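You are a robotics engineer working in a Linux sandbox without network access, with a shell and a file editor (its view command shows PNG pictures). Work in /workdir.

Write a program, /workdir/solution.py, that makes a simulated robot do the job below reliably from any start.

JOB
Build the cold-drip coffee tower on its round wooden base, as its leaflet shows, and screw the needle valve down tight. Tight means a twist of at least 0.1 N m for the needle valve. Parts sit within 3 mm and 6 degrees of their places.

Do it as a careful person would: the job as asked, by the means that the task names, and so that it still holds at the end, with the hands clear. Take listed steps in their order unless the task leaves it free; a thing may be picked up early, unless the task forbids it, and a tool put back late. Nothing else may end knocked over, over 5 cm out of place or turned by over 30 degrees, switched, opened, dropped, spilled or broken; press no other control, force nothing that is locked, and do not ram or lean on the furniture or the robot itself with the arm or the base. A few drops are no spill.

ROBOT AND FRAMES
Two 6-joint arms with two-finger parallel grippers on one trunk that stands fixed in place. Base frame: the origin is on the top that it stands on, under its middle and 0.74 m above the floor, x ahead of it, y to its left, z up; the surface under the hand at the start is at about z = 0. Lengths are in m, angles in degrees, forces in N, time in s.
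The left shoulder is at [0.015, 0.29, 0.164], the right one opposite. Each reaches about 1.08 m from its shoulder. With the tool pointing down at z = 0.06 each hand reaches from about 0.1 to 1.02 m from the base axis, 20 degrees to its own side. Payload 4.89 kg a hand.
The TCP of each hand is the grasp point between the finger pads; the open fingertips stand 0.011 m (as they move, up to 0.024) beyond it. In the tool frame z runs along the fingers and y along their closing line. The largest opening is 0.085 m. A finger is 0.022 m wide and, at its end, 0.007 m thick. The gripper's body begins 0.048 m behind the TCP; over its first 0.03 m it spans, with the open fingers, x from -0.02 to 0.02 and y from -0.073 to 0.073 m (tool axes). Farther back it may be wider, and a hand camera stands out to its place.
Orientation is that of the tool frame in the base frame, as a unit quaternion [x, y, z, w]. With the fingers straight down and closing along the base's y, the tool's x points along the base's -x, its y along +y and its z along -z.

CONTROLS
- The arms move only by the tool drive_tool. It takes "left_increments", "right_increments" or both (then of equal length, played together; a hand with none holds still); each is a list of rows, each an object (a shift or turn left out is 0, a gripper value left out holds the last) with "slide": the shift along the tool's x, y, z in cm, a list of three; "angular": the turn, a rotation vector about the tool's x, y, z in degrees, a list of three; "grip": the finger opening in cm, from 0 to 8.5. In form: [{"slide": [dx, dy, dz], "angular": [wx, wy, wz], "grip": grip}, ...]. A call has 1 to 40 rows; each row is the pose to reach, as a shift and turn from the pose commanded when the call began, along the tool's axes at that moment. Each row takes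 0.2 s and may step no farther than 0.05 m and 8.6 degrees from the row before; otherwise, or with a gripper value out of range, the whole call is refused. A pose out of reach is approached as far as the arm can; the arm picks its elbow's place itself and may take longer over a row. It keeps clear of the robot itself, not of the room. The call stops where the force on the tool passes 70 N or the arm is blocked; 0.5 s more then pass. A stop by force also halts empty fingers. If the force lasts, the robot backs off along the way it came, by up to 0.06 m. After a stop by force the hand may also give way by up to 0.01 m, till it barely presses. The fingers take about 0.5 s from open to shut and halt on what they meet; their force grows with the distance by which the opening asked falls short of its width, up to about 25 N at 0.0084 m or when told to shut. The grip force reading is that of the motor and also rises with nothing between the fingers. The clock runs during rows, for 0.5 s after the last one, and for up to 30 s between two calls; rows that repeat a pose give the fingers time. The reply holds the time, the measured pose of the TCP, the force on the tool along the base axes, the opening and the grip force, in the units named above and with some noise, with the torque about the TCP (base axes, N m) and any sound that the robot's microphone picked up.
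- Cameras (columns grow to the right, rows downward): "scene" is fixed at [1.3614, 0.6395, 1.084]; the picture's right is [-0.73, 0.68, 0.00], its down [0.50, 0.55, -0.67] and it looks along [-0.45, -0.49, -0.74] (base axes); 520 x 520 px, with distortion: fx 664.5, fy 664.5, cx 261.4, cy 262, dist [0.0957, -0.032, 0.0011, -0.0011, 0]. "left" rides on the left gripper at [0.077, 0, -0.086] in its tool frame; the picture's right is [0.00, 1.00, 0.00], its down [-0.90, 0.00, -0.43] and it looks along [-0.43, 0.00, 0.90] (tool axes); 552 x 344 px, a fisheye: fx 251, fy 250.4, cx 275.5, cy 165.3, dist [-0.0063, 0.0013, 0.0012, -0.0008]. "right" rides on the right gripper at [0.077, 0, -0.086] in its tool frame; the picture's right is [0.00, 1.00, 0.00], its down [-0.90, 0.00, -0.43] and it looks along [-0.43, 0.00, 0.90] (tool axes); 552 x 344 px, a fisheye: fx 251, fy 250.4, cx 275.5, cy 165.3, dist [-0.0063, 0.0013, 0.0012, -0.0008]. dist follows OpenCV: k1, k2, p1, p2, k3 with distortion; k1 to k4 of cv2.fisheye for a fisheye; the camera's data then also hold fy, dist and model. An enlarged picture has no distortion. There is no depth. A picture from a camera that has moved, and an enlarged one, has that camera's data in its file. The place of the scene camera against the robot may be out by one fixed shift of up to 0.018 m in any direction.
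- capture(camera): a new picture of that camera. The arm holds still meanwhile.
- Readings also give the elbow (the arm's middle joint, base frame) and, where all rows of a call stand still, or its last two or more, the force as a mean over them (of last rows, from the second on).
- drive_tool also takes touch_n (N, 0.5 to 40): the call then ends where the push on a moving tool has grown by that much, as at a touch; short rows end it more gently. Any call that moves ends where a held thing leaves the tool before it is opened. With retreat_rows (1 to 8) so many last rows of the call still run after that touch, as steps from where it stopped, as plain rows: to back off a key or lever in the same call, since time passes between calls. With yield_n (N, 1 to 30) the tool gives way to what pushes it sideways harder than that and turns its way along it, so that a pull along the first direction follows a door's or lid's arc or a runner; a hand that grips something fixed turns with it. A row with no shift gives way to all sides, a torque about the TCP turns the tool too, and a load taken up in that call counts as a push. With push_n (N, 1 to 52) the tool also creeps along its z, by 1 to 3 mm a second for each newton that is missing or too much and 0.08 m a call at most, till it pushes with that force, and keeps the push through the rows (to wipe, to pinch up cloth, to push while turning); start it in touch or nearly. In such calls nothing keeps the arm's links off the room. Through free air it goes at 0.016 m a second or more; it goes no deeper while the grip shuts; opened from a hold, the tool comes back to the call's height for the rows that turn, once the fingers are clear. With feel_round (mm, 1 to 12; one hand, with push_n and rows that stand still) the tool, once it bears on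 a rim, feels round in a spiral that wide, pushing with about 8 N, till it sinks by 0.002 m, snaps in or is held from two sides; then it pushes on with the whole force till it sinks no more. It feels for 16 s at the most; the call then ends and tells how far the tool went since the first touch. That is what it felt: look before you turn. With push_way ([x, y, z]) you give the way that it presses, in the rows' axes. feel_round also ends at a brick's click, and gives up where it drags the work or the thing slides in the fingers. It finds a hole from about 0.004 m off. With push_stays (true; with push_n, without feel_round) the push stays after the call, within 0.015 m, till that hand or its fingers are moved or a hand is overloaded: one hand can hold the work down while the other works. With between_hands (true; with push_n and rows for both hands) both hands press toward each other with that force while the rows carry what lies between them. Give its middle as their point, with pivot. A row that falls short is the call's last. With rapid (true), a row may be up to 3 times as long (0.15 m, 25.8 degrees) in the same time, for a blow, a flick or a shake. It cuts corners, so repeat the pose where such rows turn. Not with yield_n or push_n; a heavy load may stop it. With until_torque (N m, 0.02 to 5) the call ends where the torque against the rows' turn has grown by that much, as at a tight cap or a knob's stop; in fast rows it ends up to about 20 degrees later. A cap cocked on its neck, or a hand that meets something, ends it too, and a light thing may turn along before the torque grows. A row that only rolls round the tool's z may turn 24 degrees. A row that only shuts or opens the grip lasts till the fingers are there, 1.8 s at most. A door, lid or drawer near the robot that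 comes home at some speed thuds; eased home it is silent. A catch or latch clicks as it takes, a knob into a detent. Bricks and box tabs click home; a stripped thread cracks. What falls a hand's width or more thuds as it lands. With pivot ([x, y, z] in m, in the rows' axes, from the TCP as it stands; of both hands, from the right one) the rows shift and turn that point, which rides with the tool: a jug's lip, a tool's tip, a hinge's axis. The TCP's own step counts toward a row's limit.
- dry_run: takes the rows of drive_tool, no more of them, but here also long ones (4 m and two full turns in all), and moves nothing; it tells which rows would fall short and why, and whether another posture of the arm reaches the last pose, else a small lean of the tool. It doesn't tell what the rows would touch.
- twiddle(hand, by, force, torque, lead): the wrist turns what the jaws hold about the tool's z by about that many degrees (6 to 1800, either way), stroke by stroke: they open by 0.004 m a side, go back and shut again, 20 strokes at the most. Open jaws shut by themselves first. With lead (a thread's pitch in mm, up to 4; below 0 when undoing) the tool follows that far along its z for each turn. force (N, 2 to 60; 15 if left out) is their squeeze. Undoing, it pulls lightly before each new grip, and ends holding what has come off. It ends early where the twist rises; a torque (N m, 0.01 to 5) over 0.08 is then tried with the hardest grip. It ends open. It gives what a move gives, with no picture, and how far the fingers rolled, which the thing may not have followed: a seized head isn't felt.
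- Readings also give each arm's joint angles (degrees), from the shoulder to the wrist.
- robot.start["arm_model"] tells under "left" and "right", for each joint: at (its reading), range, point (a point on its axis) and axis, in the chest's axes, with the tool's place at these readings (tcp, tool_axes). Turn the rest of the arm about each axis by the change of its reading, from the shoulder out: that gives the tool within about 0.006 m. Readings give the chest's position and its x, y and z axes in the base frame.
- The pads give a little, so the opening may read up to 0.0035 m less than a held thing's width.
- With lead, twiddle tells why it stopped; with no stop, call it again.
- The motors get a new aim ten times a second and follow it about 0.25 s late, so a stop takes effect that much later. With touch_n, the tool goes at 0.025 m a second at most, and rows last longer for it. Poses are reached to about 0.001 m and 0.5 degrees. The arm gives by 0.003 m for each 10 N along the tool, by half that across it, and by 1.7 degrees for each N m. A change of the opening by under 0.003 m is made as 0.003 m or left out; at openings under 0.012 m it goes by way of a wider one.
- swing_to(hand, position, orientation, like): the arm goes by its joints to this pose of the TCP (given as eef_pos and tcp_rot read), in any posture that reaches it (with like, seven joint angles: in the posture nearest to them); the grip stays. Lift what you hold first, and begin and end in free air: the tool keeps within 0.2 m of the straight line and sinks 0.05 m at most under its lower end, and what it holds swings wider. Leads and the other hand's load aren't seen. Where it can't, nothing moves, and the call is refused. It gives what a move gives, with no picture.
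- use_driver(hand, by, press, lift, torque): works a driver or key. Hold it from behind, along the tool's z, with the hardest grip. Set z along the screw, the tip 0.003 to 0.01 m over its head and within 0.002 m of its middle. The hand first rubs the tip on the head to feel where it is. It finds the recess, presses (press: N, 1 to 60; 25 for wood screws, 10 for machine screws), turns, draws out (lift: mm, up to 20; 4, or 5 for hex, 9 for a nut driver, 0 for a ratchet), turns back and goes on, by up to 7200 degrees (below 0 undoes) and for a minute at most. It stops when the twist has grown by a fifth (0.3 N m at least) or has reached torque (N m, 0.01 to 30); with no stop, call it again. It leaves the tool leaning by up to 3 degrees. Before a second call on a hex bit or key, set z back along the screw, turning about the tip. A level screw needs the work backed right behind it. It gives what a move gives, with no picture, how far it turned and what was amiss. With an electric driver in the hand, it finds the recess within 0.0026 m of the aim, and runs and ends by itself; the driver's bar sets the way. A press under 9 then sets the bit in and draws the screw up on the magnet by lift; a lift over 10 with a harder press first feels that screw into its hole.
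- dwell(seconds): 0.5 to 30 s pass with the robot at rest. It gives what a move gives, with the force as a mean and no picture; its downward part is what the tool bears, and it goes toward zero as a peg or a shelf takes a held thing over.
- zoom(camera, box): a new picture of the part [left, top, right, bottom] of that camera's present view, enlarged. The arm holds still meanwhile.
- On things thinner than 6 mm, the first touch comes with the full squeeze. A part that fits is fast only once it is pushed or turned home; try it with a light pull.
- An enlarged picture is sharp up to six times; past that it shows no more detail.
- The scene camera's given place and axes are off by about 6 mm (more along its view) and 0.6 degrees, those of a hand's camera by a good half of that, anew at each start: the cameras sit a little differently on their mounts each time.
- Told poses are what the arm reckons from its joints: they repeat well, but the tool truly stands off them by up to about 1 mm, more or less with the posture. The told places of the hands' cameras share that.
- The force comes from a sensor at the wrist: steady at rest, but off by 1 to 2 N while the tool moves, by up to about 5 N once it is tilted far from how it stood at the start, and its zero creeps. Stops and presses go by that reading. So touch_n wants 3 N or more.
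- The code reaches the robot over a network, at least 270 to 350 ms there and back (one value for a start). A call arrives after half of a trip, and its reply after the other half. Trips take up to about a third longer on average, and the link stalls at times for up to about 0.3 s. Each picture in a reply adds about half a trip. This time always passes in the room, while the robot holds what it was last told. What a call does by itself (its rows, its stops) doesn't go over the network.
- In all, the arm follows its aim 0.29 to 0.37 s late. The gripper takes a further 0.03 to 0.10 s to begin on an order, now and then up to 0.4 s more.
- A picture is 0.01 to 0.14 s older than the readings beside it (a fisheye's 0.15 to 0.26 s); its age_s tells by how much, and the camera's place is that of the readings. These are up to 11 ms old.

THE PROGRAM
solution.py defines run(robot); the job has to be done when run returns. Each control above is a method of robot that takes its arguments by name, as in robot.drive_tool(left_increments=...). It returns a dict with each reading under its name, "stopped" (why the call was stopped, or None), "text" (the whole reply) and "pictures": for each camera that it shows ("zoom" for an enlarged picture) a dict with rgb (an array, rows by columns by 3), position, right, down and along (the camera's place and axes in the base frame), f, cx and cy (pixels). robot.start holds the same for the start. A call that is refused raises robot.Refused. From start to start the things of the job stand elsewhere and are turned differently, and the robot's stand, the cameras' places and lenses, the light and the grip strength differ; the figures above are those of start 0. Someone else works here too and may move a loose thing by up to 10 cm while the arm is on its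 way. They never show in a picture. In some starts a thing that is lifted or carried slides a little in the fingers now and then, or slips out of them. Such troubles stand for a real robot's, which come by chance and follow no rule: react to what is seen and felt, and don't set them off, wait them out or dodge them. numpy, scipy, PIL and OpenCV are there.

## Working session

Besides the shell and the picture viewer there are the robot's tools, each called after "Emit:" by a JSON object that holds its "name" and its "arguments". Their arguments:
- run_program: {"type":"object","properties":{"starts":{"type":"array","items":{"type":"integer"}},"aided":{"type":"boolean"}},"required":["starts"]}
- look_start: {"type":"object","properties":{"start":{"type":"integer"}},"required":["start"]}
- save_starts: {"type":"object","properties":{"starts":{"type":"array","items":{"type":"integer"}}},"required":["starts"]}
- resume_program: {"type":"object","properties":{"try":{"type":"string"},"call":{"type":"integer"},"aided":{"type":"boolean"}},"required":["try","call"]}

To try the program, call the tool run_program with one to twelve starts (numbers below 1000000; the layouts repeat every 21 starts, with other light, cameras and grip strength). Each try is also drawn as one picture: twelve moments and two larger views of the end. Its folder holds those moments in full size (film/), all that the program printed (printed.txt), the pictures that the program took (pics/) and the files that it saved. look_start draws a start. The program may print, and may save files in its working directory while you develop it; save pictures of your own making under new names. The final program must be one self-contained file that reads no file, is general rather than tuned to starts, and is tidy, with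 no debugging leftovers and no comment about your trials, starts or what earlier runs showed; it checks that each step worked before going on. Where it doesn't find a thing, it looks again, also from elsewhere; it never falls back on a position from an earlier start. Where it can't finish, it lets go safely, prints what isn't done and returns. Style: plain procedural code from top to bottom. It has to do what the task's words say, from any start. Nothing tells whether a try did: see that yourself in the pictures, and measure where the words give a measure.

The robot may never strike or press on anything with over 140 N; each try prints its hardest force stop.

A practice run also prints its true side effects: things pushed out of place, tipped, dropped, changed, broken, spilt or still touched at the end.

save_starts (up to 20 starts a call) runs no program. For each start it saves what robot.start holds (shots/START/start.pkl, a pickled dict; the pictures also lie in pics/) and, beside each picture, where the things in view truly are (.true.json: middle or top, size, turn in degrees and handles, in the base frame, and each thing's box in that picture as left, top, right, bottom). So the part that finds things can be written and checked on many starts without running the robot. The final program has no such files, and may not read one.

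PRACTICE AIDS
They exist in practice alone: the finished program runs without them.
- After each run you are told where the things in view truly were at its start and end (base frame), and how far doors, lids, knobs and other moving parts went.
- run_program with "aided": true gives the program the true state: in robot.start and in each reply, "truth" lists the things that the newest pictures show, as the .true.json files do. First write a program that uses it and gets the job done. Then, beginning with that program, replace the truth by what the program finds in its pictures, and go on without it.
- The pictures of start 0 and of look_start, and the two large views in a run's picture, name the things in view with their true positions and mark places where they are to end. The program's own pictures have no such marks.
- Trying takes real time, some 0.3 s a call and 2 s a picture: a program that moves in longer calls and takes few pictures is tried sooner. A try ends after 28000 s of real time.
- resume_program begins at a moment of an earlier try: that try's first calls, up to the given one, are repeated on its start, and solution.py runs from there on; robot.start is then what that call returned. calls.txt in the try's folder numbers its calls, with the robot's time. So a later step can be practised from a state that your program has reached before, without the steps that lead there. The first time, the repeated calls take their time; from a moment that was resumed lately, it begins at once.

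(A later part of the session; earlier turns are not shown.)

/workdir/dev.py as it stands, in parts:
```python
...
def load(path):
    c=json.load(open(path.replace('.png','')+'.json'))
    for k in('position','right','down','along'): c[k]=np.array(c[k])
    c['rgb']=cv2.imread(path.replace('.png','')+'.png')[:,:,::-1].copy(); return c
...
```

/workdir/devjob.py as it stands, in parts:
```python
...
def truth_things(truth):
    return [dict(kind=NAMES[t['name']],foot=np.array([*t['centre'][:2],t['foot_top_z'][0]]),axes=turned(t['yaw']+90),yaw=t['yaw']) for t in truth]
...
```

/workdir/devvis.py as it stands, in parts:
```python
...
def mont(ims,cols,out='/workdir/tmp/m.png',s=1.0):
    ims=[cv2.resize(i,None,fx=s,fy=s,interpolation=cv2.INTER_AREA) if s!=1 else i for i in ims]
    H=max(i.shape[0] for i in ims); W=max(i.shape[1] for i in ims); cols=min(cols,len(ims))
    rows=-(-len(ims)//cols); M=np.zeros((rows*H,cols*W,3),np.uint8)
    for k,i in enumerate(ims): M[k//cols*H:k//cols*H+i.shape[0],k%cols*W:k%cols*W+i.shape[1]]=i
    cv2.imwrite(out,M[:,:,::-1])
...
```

Emit:
{"name": "run_program", "arguments": {"starts": [0,1,5,9,11,14,19,3], "aided": true}}

```text
start 0: the program ran to its end; ended at 76 s after 43 calls; force stops 0; side effects: none; picture: runs/010_start0/film.png
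truly, at the start (base frame, m): tower base middle [0.797, -0.027, 0.01], turned 4.0 degrees; tower post middle [0.733, -0.193, 0.07], turned 90.0 degrees; tower post middle [0.687, -0.319, 0.07], turned 90.0 degrees; tower post middle [0.687, -0.277, 0.07], turned 90.0 degrees; tower post middle [0.687, -0.235, 0.07], turned 90.0 degrees; tower post middle [0.687, -0.193, 0.07], turned 90.0 degrees; tower post middle [0.687, -0.151, 0.07], turned 90.0 degrees; brass finial middle [0.795, -0.237, 0.013], turned 68.0 degrees; brass finial middle [0.805, -0.188, 0.013], turned -91.0 degrees; brass finial middle [0.663, 0.032, 0.013], turned -67.0 degrees; tower ring middle [0.946, 0.274, 0.01], turned 180.0 degrees; tower ring middle [0.752, 0.317, 0.01], turned -111.0 degrees; small carafe middle [0.774, 0.125, 0.036], turned 106.0 degrees; drip funnel middle [0.951, -0.019, 0.009], turned -165.0 degrees; amber coffee chamber middle [0.912, 0.107, 0.033], turned -37.0 degrees; stemmed filter middle [0.926, -0.118, 0.027], turned 155.0 degrees
truly, at the end (base frame, m): tower base middle [0.797, -0.027, 0.01], turned 4.0 degrees; tower post middle [0.733, -0.193, 0.07], turned 90.0 degrees; tower post middle [0.687, -0.319, 0.07], turned 90.0 degrees; tower post middle [0.687, -0.277, 0.07], turned 90.0 degrees; tower post middle [0.687, -0.235, 0.07], turned 90.0 degrees; tower post middle [0.687, -0.193, 0.07], turned 90.0 degrees; tower post middle [0.687, -0.151, 0.07], turned 90.0 degrees; brass finial middle [0.795, -0.237, 0.013], turned 68.0 degrees; brass finial middle [0.805, -0.188, 0.013], turned -91.0 degrees; brass finial middle [0.663, 0.032, 0.013], turned -67.0 degrees; tower ring middle [0.946, 0.274, 0.01], turned 180.0 degrees; tower ring middle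 [0.752, 0.317, 0.01], turned -111.0 degrees; small carafe middle [0.774, 0.125, 0.036], turned 106.0 degrees; drip funnel middle [0.951, -0.019, 0.009], turned -165.0 degrees; amber coffee chamber middle [0.912, 0.107, 0.033], turned -37.0 degrees; stemmed filter middle [0.926, -0.118, 0.027], turned 155.0 degrees

start 1: the program ran to its end; ended at 77 s after 43 calls; force stops 0; side effects: none; picture: runs/010_start1/film.png
truly, at the start (base frame, m): tower base middle [0.864, 0.204, 0.01], turned 102.0 degrees; tower post middle [0.791, 0.031, 0.07], turned 92.0 degrees; tower post middle [0.75, -0.096, 0.07], turned 92.0 degrees; tower post middle [0.749, -0.054, 0.07], turned 92.0 degrees; tower post middle [0.747, -0.012, 0.07], turned 92.0 degrees; tower post middle [0.745, 0.03, 0.07], turned 92.0 degrees; tower post middle [0.744, 0.072, 0.07], turned 92.0 degrees; brass finial middle [0.894, -0.127, 0.013], turned -111.0 degrees; brass finial middle [0.836, -0.028, 0.009], turned -88.0 degrees; brass finial middle [0.934, 0.064, 0.013], turned -129.0 degrees; tower ring middle [0.979, 0.467, 0.01], turned 16.0 degrees; tower ring middle [0.782, 0.545, 0.01], turned 97.0 degrees; small carafe middle [0.722, 0.373, 0.036], turned 101.0 degrees; drip funnel middle [0.934, 0.34, 0.009], turned 1.0 degrees; amber coffee chamber middle [0.83, 0.375, 0.033], turned 93.0 degrees; stemmed filter middle [0.861, 0.069, 0.027], turned -110.0 degrees
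truly, at the end (base frame, m): tower base middle [0.864, 0.204, 0.01], turned 102.0 degrees; tower post middle [0.791, 0.031, 0.07], turned 92.0 degrees; tower post middle [0.75, -0.096, 0.07], turned 92.0 degrees; tower post middle [0.749, -0.054, 0.07], turned 92.0 degrees; tower post middle [0.747, -0.012, 0.07], turned 92.0 degrees; tower post middle [0.745, 0.03, 0.07], turned 92.0 degrees; tower post middle [0.744, 0.072, 0.07], turned 92.0 degrees; brass finial middle [0.894, -0.127, 0.013], turned -111.0 degrees; brass finial middle [0.836, -0.028, 0.009], turned -88.0 degrees; brass finial middle [0.934, 0.064, 0.013], turned -129.0 degrees; tower ring middle [0.979, 0.467, 0.01], turned 16.0 degrees; tower ring middle [0.782, 0.545, 0.01], turned 97.0 degrees; small carafe middle [0.722, 0.373, 0.036], turned 101.0 degrees; drip funnel middle [0.934, 0.34, 0.009], turned 1.0 degrees; amber coffee chamber middle [0.83, 0.375, 0.033], turned 93.0 degrees; stemmed filter middle [0.861, 0.069, 0.027], turned -110.0 degrees

start 5: the program ran to its end; ended at 78 s after 43 calls; force stops 0; side effects: none; picture: runs/010_start5/film.png
truly, at the start (base frame, m): tower base middle [0.827, -0.011, 0.01], turned 88.0 degrees; tower post middle [0.733, -0.193, 0.07], turned 90.0 degrees; tower post middle [0.687, -0.319, 0.07], turned 90.0 degrees; tower post middle [0.687, -0.277, 0.07], turned 90.0 degrees; tower post middle [0.687, -0.235, 0.07], turned 90.0 degrees; tower post middle [0.687, -0.193, 0.07], turned 90.0 degrees; tower post middle [0.687, -0.151, 0.07], turned 90.0 degrees; brass finial middle [0.911, -0.318, 0.013], turned 27.0 degrees; brass finial middle [0.847, -0.307, 0.013], turned 56.0 degrees; brass finial middle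 [0.95, -0.344, 0.013], turned -51.0 degrees; tower ring middle [0.901, 0.35, 0.01], turned -83.0 degrees; tower ring middle [0.718, 0.3, 0.01], turned 95.0 degrees; small carafe middle [0.724, 0.138, 0.036], turned -77.0 degrees; drip funnel middle [0.851, 0.219, 0.009], turned -139.0 degrees; amber coffee chamber middle [0.837, 0.119, 0.033], turned 87.0 degrees; stemmed filter middle [0.94, -0.119, 0.027], turned -88.0 degrees
truly, at the end (base frame, m): tower base middle [0.827, -0.011, 0.01], turned 88.0 degrees; tower post middle [0.733, -0.193, 0.07], turned 90.0 degrees; tower post middle [0.687, -0.319, 0.07], turned 90.0 degrees; tower post middle [0.687, -0.277, 0.07], turned 90.0 degrees; tower post middle [0.687, -0.235, 0.07], turned 90.0 degrees; tower post middle [0.687, -0.193, 0.07], turned 90.0 degrees; tower post middle [0.687, -0.151, 0.07], turned 90.0 degrees; brass finial middle [0.911, -0.318, 0.013], turned 27.0 degrees; brass finial middle [0.847, -0.307, 0.013], turned 56.0 degrees; brass finial middle [0.95, -0.344, 0.013], turned -51.0 degrees; tower ring middle [0.901, 0.35, 0.01], turned -83.0 degrees; tower ring middle [0.718, 0.3, 0.01], turned 95.0 degrees; small carafe middle [0.724, 0.138, 0.036], turned -77.0 degrees; drip funnel middle [0.851, 0.219, 0.009], turned -139.0 degrees; amber coffee chamber middle [0.837, 0.119, 0.033], turned 87.0 degrees; stemmed filter middle [0.94, -0.119, 0.027], turned -88.0 degrees

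start 9: the program ran to its end; ended at 76 s after 43 calls; force stops 0; side effects: none; picture: runs/010_start9/film.png
truly, at the start (base frame, m): tower base middle [0.76, 0.188, 0.01], turned 5.0 degrees; tower post middle [0.776, -0.013, 0.07], turned 80.0 degrees; tower post middle [0.71, -0.13, 0.07], turned 80.0 degrees; tower post middle [0.717, -0.088, 0.07], turned 80.0 degrees; tower post middle [0.724, -0.047, 0.07], turned 80.0 degrees; tower post middle [0.731, -0.005, 0.07], turned 80.0 degrees; tower post middle [0.738, 0.036, 0.07], turned 80.0 degrees; brass finial middle [0.846, -0.026, 0.013], turned 52.0 degrees; brass finial middle [0.84, -0.105, 0.013], turned -131.0 degrees; brass finial middle [0.726, -0.207, 0.013], turned 73.0 degrees; tower ring middle [0.901, 0.556, 0.01], turned 177.0 degrees; tower ring middle [0.73, 0.475, 0.01], turned 90.0 degrees; small carafe middle [0.736, 0.323, 0.036], turned 99.0 degrees; drip funnel middle [0.92, 0.285, 0.009], turned 10.0 degrees; amber coffee chamber middle [0.889, 0.404, 0.033], turned -39.0 degrees; stemmed filter middle [0.881, 0.188, 0.027], turned 92.0 degrees
truly, at the end (base frame, m): tower base middle [0.76, 0.188, 0.01], turned 5.0 degrees; tower post middle [0.776, -0.013, 0.07], turned 80.0 degrees; tower post middle [0.71, -0.13, 0.07], turned 80.0 degrees; tower post middle [0.717, -0.088, 0.07], turned 80.0 degrees; tower post middle [0.724, -0.047, 0.07], turned 80.0 degrees; tower post middle [0.731, -0.005, 0.07], turned 80.0 degrees; tower post middle [0.738, 0.036, 0.07], turned 80.0 degrees; brass finial middle [0.846, -0.026, 0.013], turned 52.0 degrees; brass finial middle [0.84, -0.105, 0.013], turned -131.0 degrees; brass finial middle [0.726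, -0.207, 0.013], turned 73.0 degrees; tower ring middle [0.901, 0.556, 0.01], turned 177.0 degrees; tower ring middle [0.73, 0.475, 0.01], turned 90.0 degrees; small carafe middle [0.736, 0.323, 0.036], turned 99.0 degrees; drip funnel middle [0.92, 0.285, 0.009], turned 10.0 degrees; amber coffee chamber middle [0.889, 0.404, 0.033], turned -39.0 degrees; stemmed filter middle [0.881, 0.188, 0.027], turned 92.0 degrees

start 11: the program ran to its end; ended at 81 s after 43 calls; force stops 0; side effects: none; picture: runs/010_start11/film.png
truly, at the start (base frame, m): tower base middle [0.961, 0.013, 0.01], turned -174.0 degrees; tower post middle [0.734, -0.187, 0.07], turned 89.0 degrees; tower post middle [0.685, -0.312, 0.07], turned 89.0 degrees; tower post middle [0.686, -0.27, 0.07], turned 89.0 degrees; tower post middle [0.687, -0.228, 0.07], turned 89.0 degrees; tower post middle [0.688, -0.186, 0.07], turned 89.0 degrees; tower post middle [0.689, -0.144, 0.07], turned 89.0 degrees; brass finial middle [0.978, -0.189, 0.013], turned 40.0 degrees; brass finial middle [0.795, -0.032, 0.013], turned 98.0 degrees; brass finial middle [0.779, 0.001, 0.013], turned 110.0 degrees; tower ring middle [0.905, 0.393, 0.01], turned -174.0 degrees; tower ring middle [0.736, 0.341, 0.01], turned -174.0 degrees; small carafe middle [0.729, 0.164, 0.036], turned 37.0 degrees; drip funnel middle [0.94, 0.137, 0.009], turned 174.0 degrees; amber coffee chamber middle [0.823, 0.067, 0.033], turned -6.0 degrees; stemmed filter middle [0.924, -0.137, 0.027], turned 101.0 degrees
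truly, at the end (base frame, m): tower base middle [0.961, 0.013, 0.01], turned -174.0 degrees; tower post middle [0.734, -0.187, 0.07], turned 89.0 degrees; tower post middle [0.685, -0.312, 0.07], turned 89.0 degrees; tower post middle [0.686, -0.27, 0.07], turned 89.0 degrees; tower post middle [0.687, -0.228, 0.07], turned 89.0 degrees; tower post middle [0.688, -0.186, 0.07], turned 89.0 degrees; tower post middle [0.689, -0.144, 0.07], turned 89.0 degrees; brass finial middle [0.978, -0.189, 0.013], turned 40.0 degrees; brass finial middle [0.795, -0.032, 0.013], turned 98.0 degrees; brass finial middle [0.779, 0.001, 0.013], turned 110.0 degrees; tower ring middle [0.905, 0.393, 0.01], turned -174.0 degrees; tower ring middle [0.736, 0.341, 0.01], turned -174.0 degrees; small carafe middle [0.729, 0.164, 0.036], turned 37.0 degrees; drip funnel middle [0.94, 0.137, 0.009], turned 174.0 degrees; amber coffee chamber middle [0.823, 0.067, 0.033], turned -6.0 degrees; stemmed filter middle [0.924, -0.137, 0.027], turned 101.0 degrees

start 14: the program ran to its end; ended at 78 s after 43 calls; force stops 0; side effects: none; picture: runs/010_start14/film.png
truly, at the start (base frame, m): tower base middle [0.844, 0.038, 0.01], turned -170.0 degrees; tower post middle [0.742, -0.132, 0.07], turned 84.0 degrees; tower post middle [0.682, -0.253, 0.07], turned 84.0 degrees; tower post middle [0.687, -0.211, 0.07], turned 84.0 degrees; tower post middle [0.691, -0.169, 0.07], turned 84.0 degrees; tower post middle [0.696, -0.128, 0.07], turned 84.0 degrees; tower post middle [0.7, -0.086, 0.07], turned 84.0 degrees; brass finial middle [0.691, 0.001, 0.013], turned 165.0 degrees; brass finial middle [0.885, -0.226, 0.013], turned -52.0 degrees; brass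 finial middle [0.853, -0.292, 0.013], turned -109.0 degrees; tower ring middle [0.919, 0.336, 0.01], turned 89.0 degrees; tower ring middle [0.758, 0.372, 0.01], turned 86.0 degrees; small carafe middle [0.8, 0.185, 0.036], turned -8.0 degrees; drip funnel middle [0.939, -0.138, 0.009], turned 132.0 degrees; amber coffee chamber middle [0.918, 0.183, 0.033], turned -55.0 degrees; stemmed filter middle [0.967, -0.045, 0.027], turned 14.0 degrees
truly, at the end (base frame, m): tower base middle [0.844, 0.038, 0.01], turned -170.0 degrees; tower post middle [0.742, -0.132, 0.07], turned 84.0 degrees; tower post middle [0.682, -0.253, 0.07], turned 84.0 degrees; tower post middle [0.687, -0.211, 0.07], turned 84.0 degrees; tower post middle [0.691, -0.169, 0.07], turned 84.0 degrees; tower post middle [0.696, -0.128, 0.07], turned 84.0 degrees; tower post middle [0.7, -0.086, 0.07], turned 84.0 degrees; brass finial middle [0.691, 0.001, 0.013], turned 165.0 degrees; brass finial middle [0.885, -0.226, 0.013], turned -52.0 degrees; brass finial middle [0.853, -0.292, 0.013], turned -109.0 degrees; tower ring middle [0.919, 0.336, 0.01], turned 89.0 degrees; tower ring middle [0.758, 0.372, 0.01], turned 86.0 degrees; small carafe middle [0.8, 0.185, 0.036], turned -8.0 degrees; drip funnel middle [0.939, -0.138, 0.009], turned 132.0 degrees; amber coffee chamber middle [0.918, 0.183, 0.033], turned -55.0 degrees; stemmed filter middle [0.967, -0.045, 0.027], turned 14.0 degrees

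start 19: the program ran to its end; ended at 79 s after 43 calls; force stops 0; side effects: none; picture: runs/010_start19/film.png
truly, at the start (base frame, m): tower base middle [0.866, 0.125, 0.01], turned 87.0 degrees; tower post middle [0.783, -0.043, 0.07], turned 90.0 degrees; tower post middle [0.737, -0.169, 0.07], turned 90.0 degrees; tower post middle [0.737, -0.127, 0.07], turned 90.0 degrees; tower post middle [0.737, -0.085, 0.07], turned 90.0 degrees; tower post middle [0.737, -0.043, 0.07], turned 90.0 degrees; tower post middle [0.737, -0.001, 0.07], turned 90.0 degrees; brass finial middle [0.751, 0.049, 0.013], turned -160.0 degrees; brass finial middle [0.792, -0.244, 0.009], turned -155.0 degrees; brass finial middle [0.886, -0.232, 0.013], turned -120.0 degrees; tower ring middle [0.961, 0.457, 0.01], turned -178.0 degrees; tower ring middle [0.793, 0.45, 0.01], turned 171.0 degrees; small carafe middle [0.756, 0.309, 0.036], turned 93.0 degrees; drip funnel middle [1.002, 0.143, 0.009], turned 86.0 degrees; amber coffee chamber middle [0.979, 0.288, 0.033], turned 151.0 degrees; stemmed filter middle [0.984, 0.066, 0.027], turned 35.0 degrees
truly, at the end (base frame, m): tower base middle [0.866, 0.125, 0.01], turned 87.0 degrees; tower post middle [0.783, -0.043, 0.07], turned 90.0 degrees; tower post middle [0.737, -0.169, 0.07], turned 90.0 degrees; tower post middle [0.737, -0.127, 0.07], turned 90.0 degrees; tower post middle [0.737, -0.085, 0.07], turned 90.0 degrees; tower post middle [0.737, -0.043, 0.07], turned 90.0 degrees; tower post middle [0.737, -0.001, 0.07], turned 90.0 degrees; brass finial middle [0.751, 0.049, 0.013], turned -160.0 degrees; brass finial middle [0.792, -0.244, 0.009], turned -155.0 degrees; brass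 finial middle [0.886, -0.232, 0.013], turned -120.0 degrees; tower ring middle [0.961, 0.457, 0.01], turned -178.0 degrees; tower ring middle [0.793, 0.45, 0.01], turned 171.0 degrees; small carafe middle [0.756, 0.309, 0.036], turned 93.0 degrees; drip funnel middle [1.002, 0.143, 0.009], turned 86.0 degrees; amber coffee chamber middle [0.979, 0.288, 0.033], turned 151.0 degrees; stemmed filter middle [0.984, 0.066, 0.027], turned 35.0 degrees

start 3: the program ran to its end; ended at 76 s after 43 calls; force stops 0; side effects: none; picture: runs/010_start3/film.png
truly, at the start (base frame, m): tower base middle [0.82, -0.01, 0.01], turned 90.0 degrees; tower post middle [0.735, -0.205, 0.07], turned 91.0 degrees; tower post middle [0.692, -0.332, 0.07], turned 91.0 degrees; tower post middle [0.691, -0.29, 0.07], turned 91.0 degrees; tower post middle [0.69, -0.248, 0.07], turned 91.0 degrees; tower post middle [0.689, -0.206, 0.07], turned 91.0 degrees; tower post middle [0.689, -0.164, 0.07], turned 91.0 degrees; brass finial middle [0.705, -0.397, 0.013], turned 57.0 degrees; brass finial middle [0.767, -0.112, 0.013], turned -81.0 degrees; brass finial middle [0.805, -0.337, 0.013], turned -26.0 degrees; tower ring middle [0.928, 0.259, 0.01], turned 5.0 degrees; tower ring middle [0.739, 0.351, 0.01], turned -168.0 degrees; small carafe middle [0.77, 0.158, 0.036], turned 110.0 degrees; drip funnel middle [0.692, -0.028, 0.009], turned -32.0 degrees; amber coffee chamber middle [0.951, 0.116, 0.033], turned -18.0 degrees; stemmed filter middle [0.963, -0.29, 0.027], turned -14.0 degrees
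truly, at the end (base frame, m): tower base middle [0.82, -0.01, 0.01], turned 90.0 degrees; tower post middle [0.735, -0.205, 0.07], turned 91.0 degrees; tower post middle [0.692, -0.332, 0.07], turned 91.0 degrees; tower post middle [0.691, -0.29, 0.07], turned 91.0 degrees; tower post middle [0.69, -0.248, 0.07], turned 91.0 degrees; tower post middle [0.689, -0.206, 0.07], turned 91.0 degrees; tower post middle [0.689, -0.164, 0.07], turned 91.0 degrees; brass finial middle [0.705, -0.397, 0.013], turned 57.0 degrees; brass finial middle [0.767, -0.112, 0.013], turned -81.0 degrees; brass finial middle [0.805, -0.337, 0.013], turned -26.0 degrees; tower ring middle [0.928, 0.259, 0.01], turned 5.0 degrees; tower ring middle [0.739, 0.351, 0.01], turned -168.0 degrees; small carafe middle [0.77, 0.158, 0.036], turned 110.0 degrees; drip funnel middle [0.692, -0.028, 0.009], turned -32.0 degrees; amber coffee chamber middle [0.951, 0.116, 0.033], turned -18.0 degrees; stemmed filter middle [0.963, -0.29, 0.027], turned -14.0 degrees
```

```bash
cd /workdir && cat >> devvis.py <<'E'
def thaw(p):
    p['rgb']=p['rgb'].astype(np.float32); p['slopes']=[cv2.Sobel(p['rgb'],-1,*w)/8 for w in((1,0),(0,1))]; return p
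def data2(n,run='010'):
    P=[thaw(p) for p in pickle.load(open(f'/workdir/runs/{run}_start{n}/pics.pkl','rb'))]; TR=pickle.load(open(f'/workdir/runs/{run}_start{n}/truth.pkl','rb'))
    return P,truth_things(TR)
E
cat > tmp/m2.py <<'E'
from devvis import *
ims=[]
for n in (0,5,9,11):
    P,T=data2(n); ims+=[p['rgb'].astype(np.uint8) for p in P if p['tag']=='high']
print(ims[0].shape,[p['f'] for p in P if p['tag']=='high'])
mont(ims,4,s=0.85)
E
./py tmp/m2.py
```

```text
(552, 552, 3) [148.2, 128.7, 148.1, 128.7]
```

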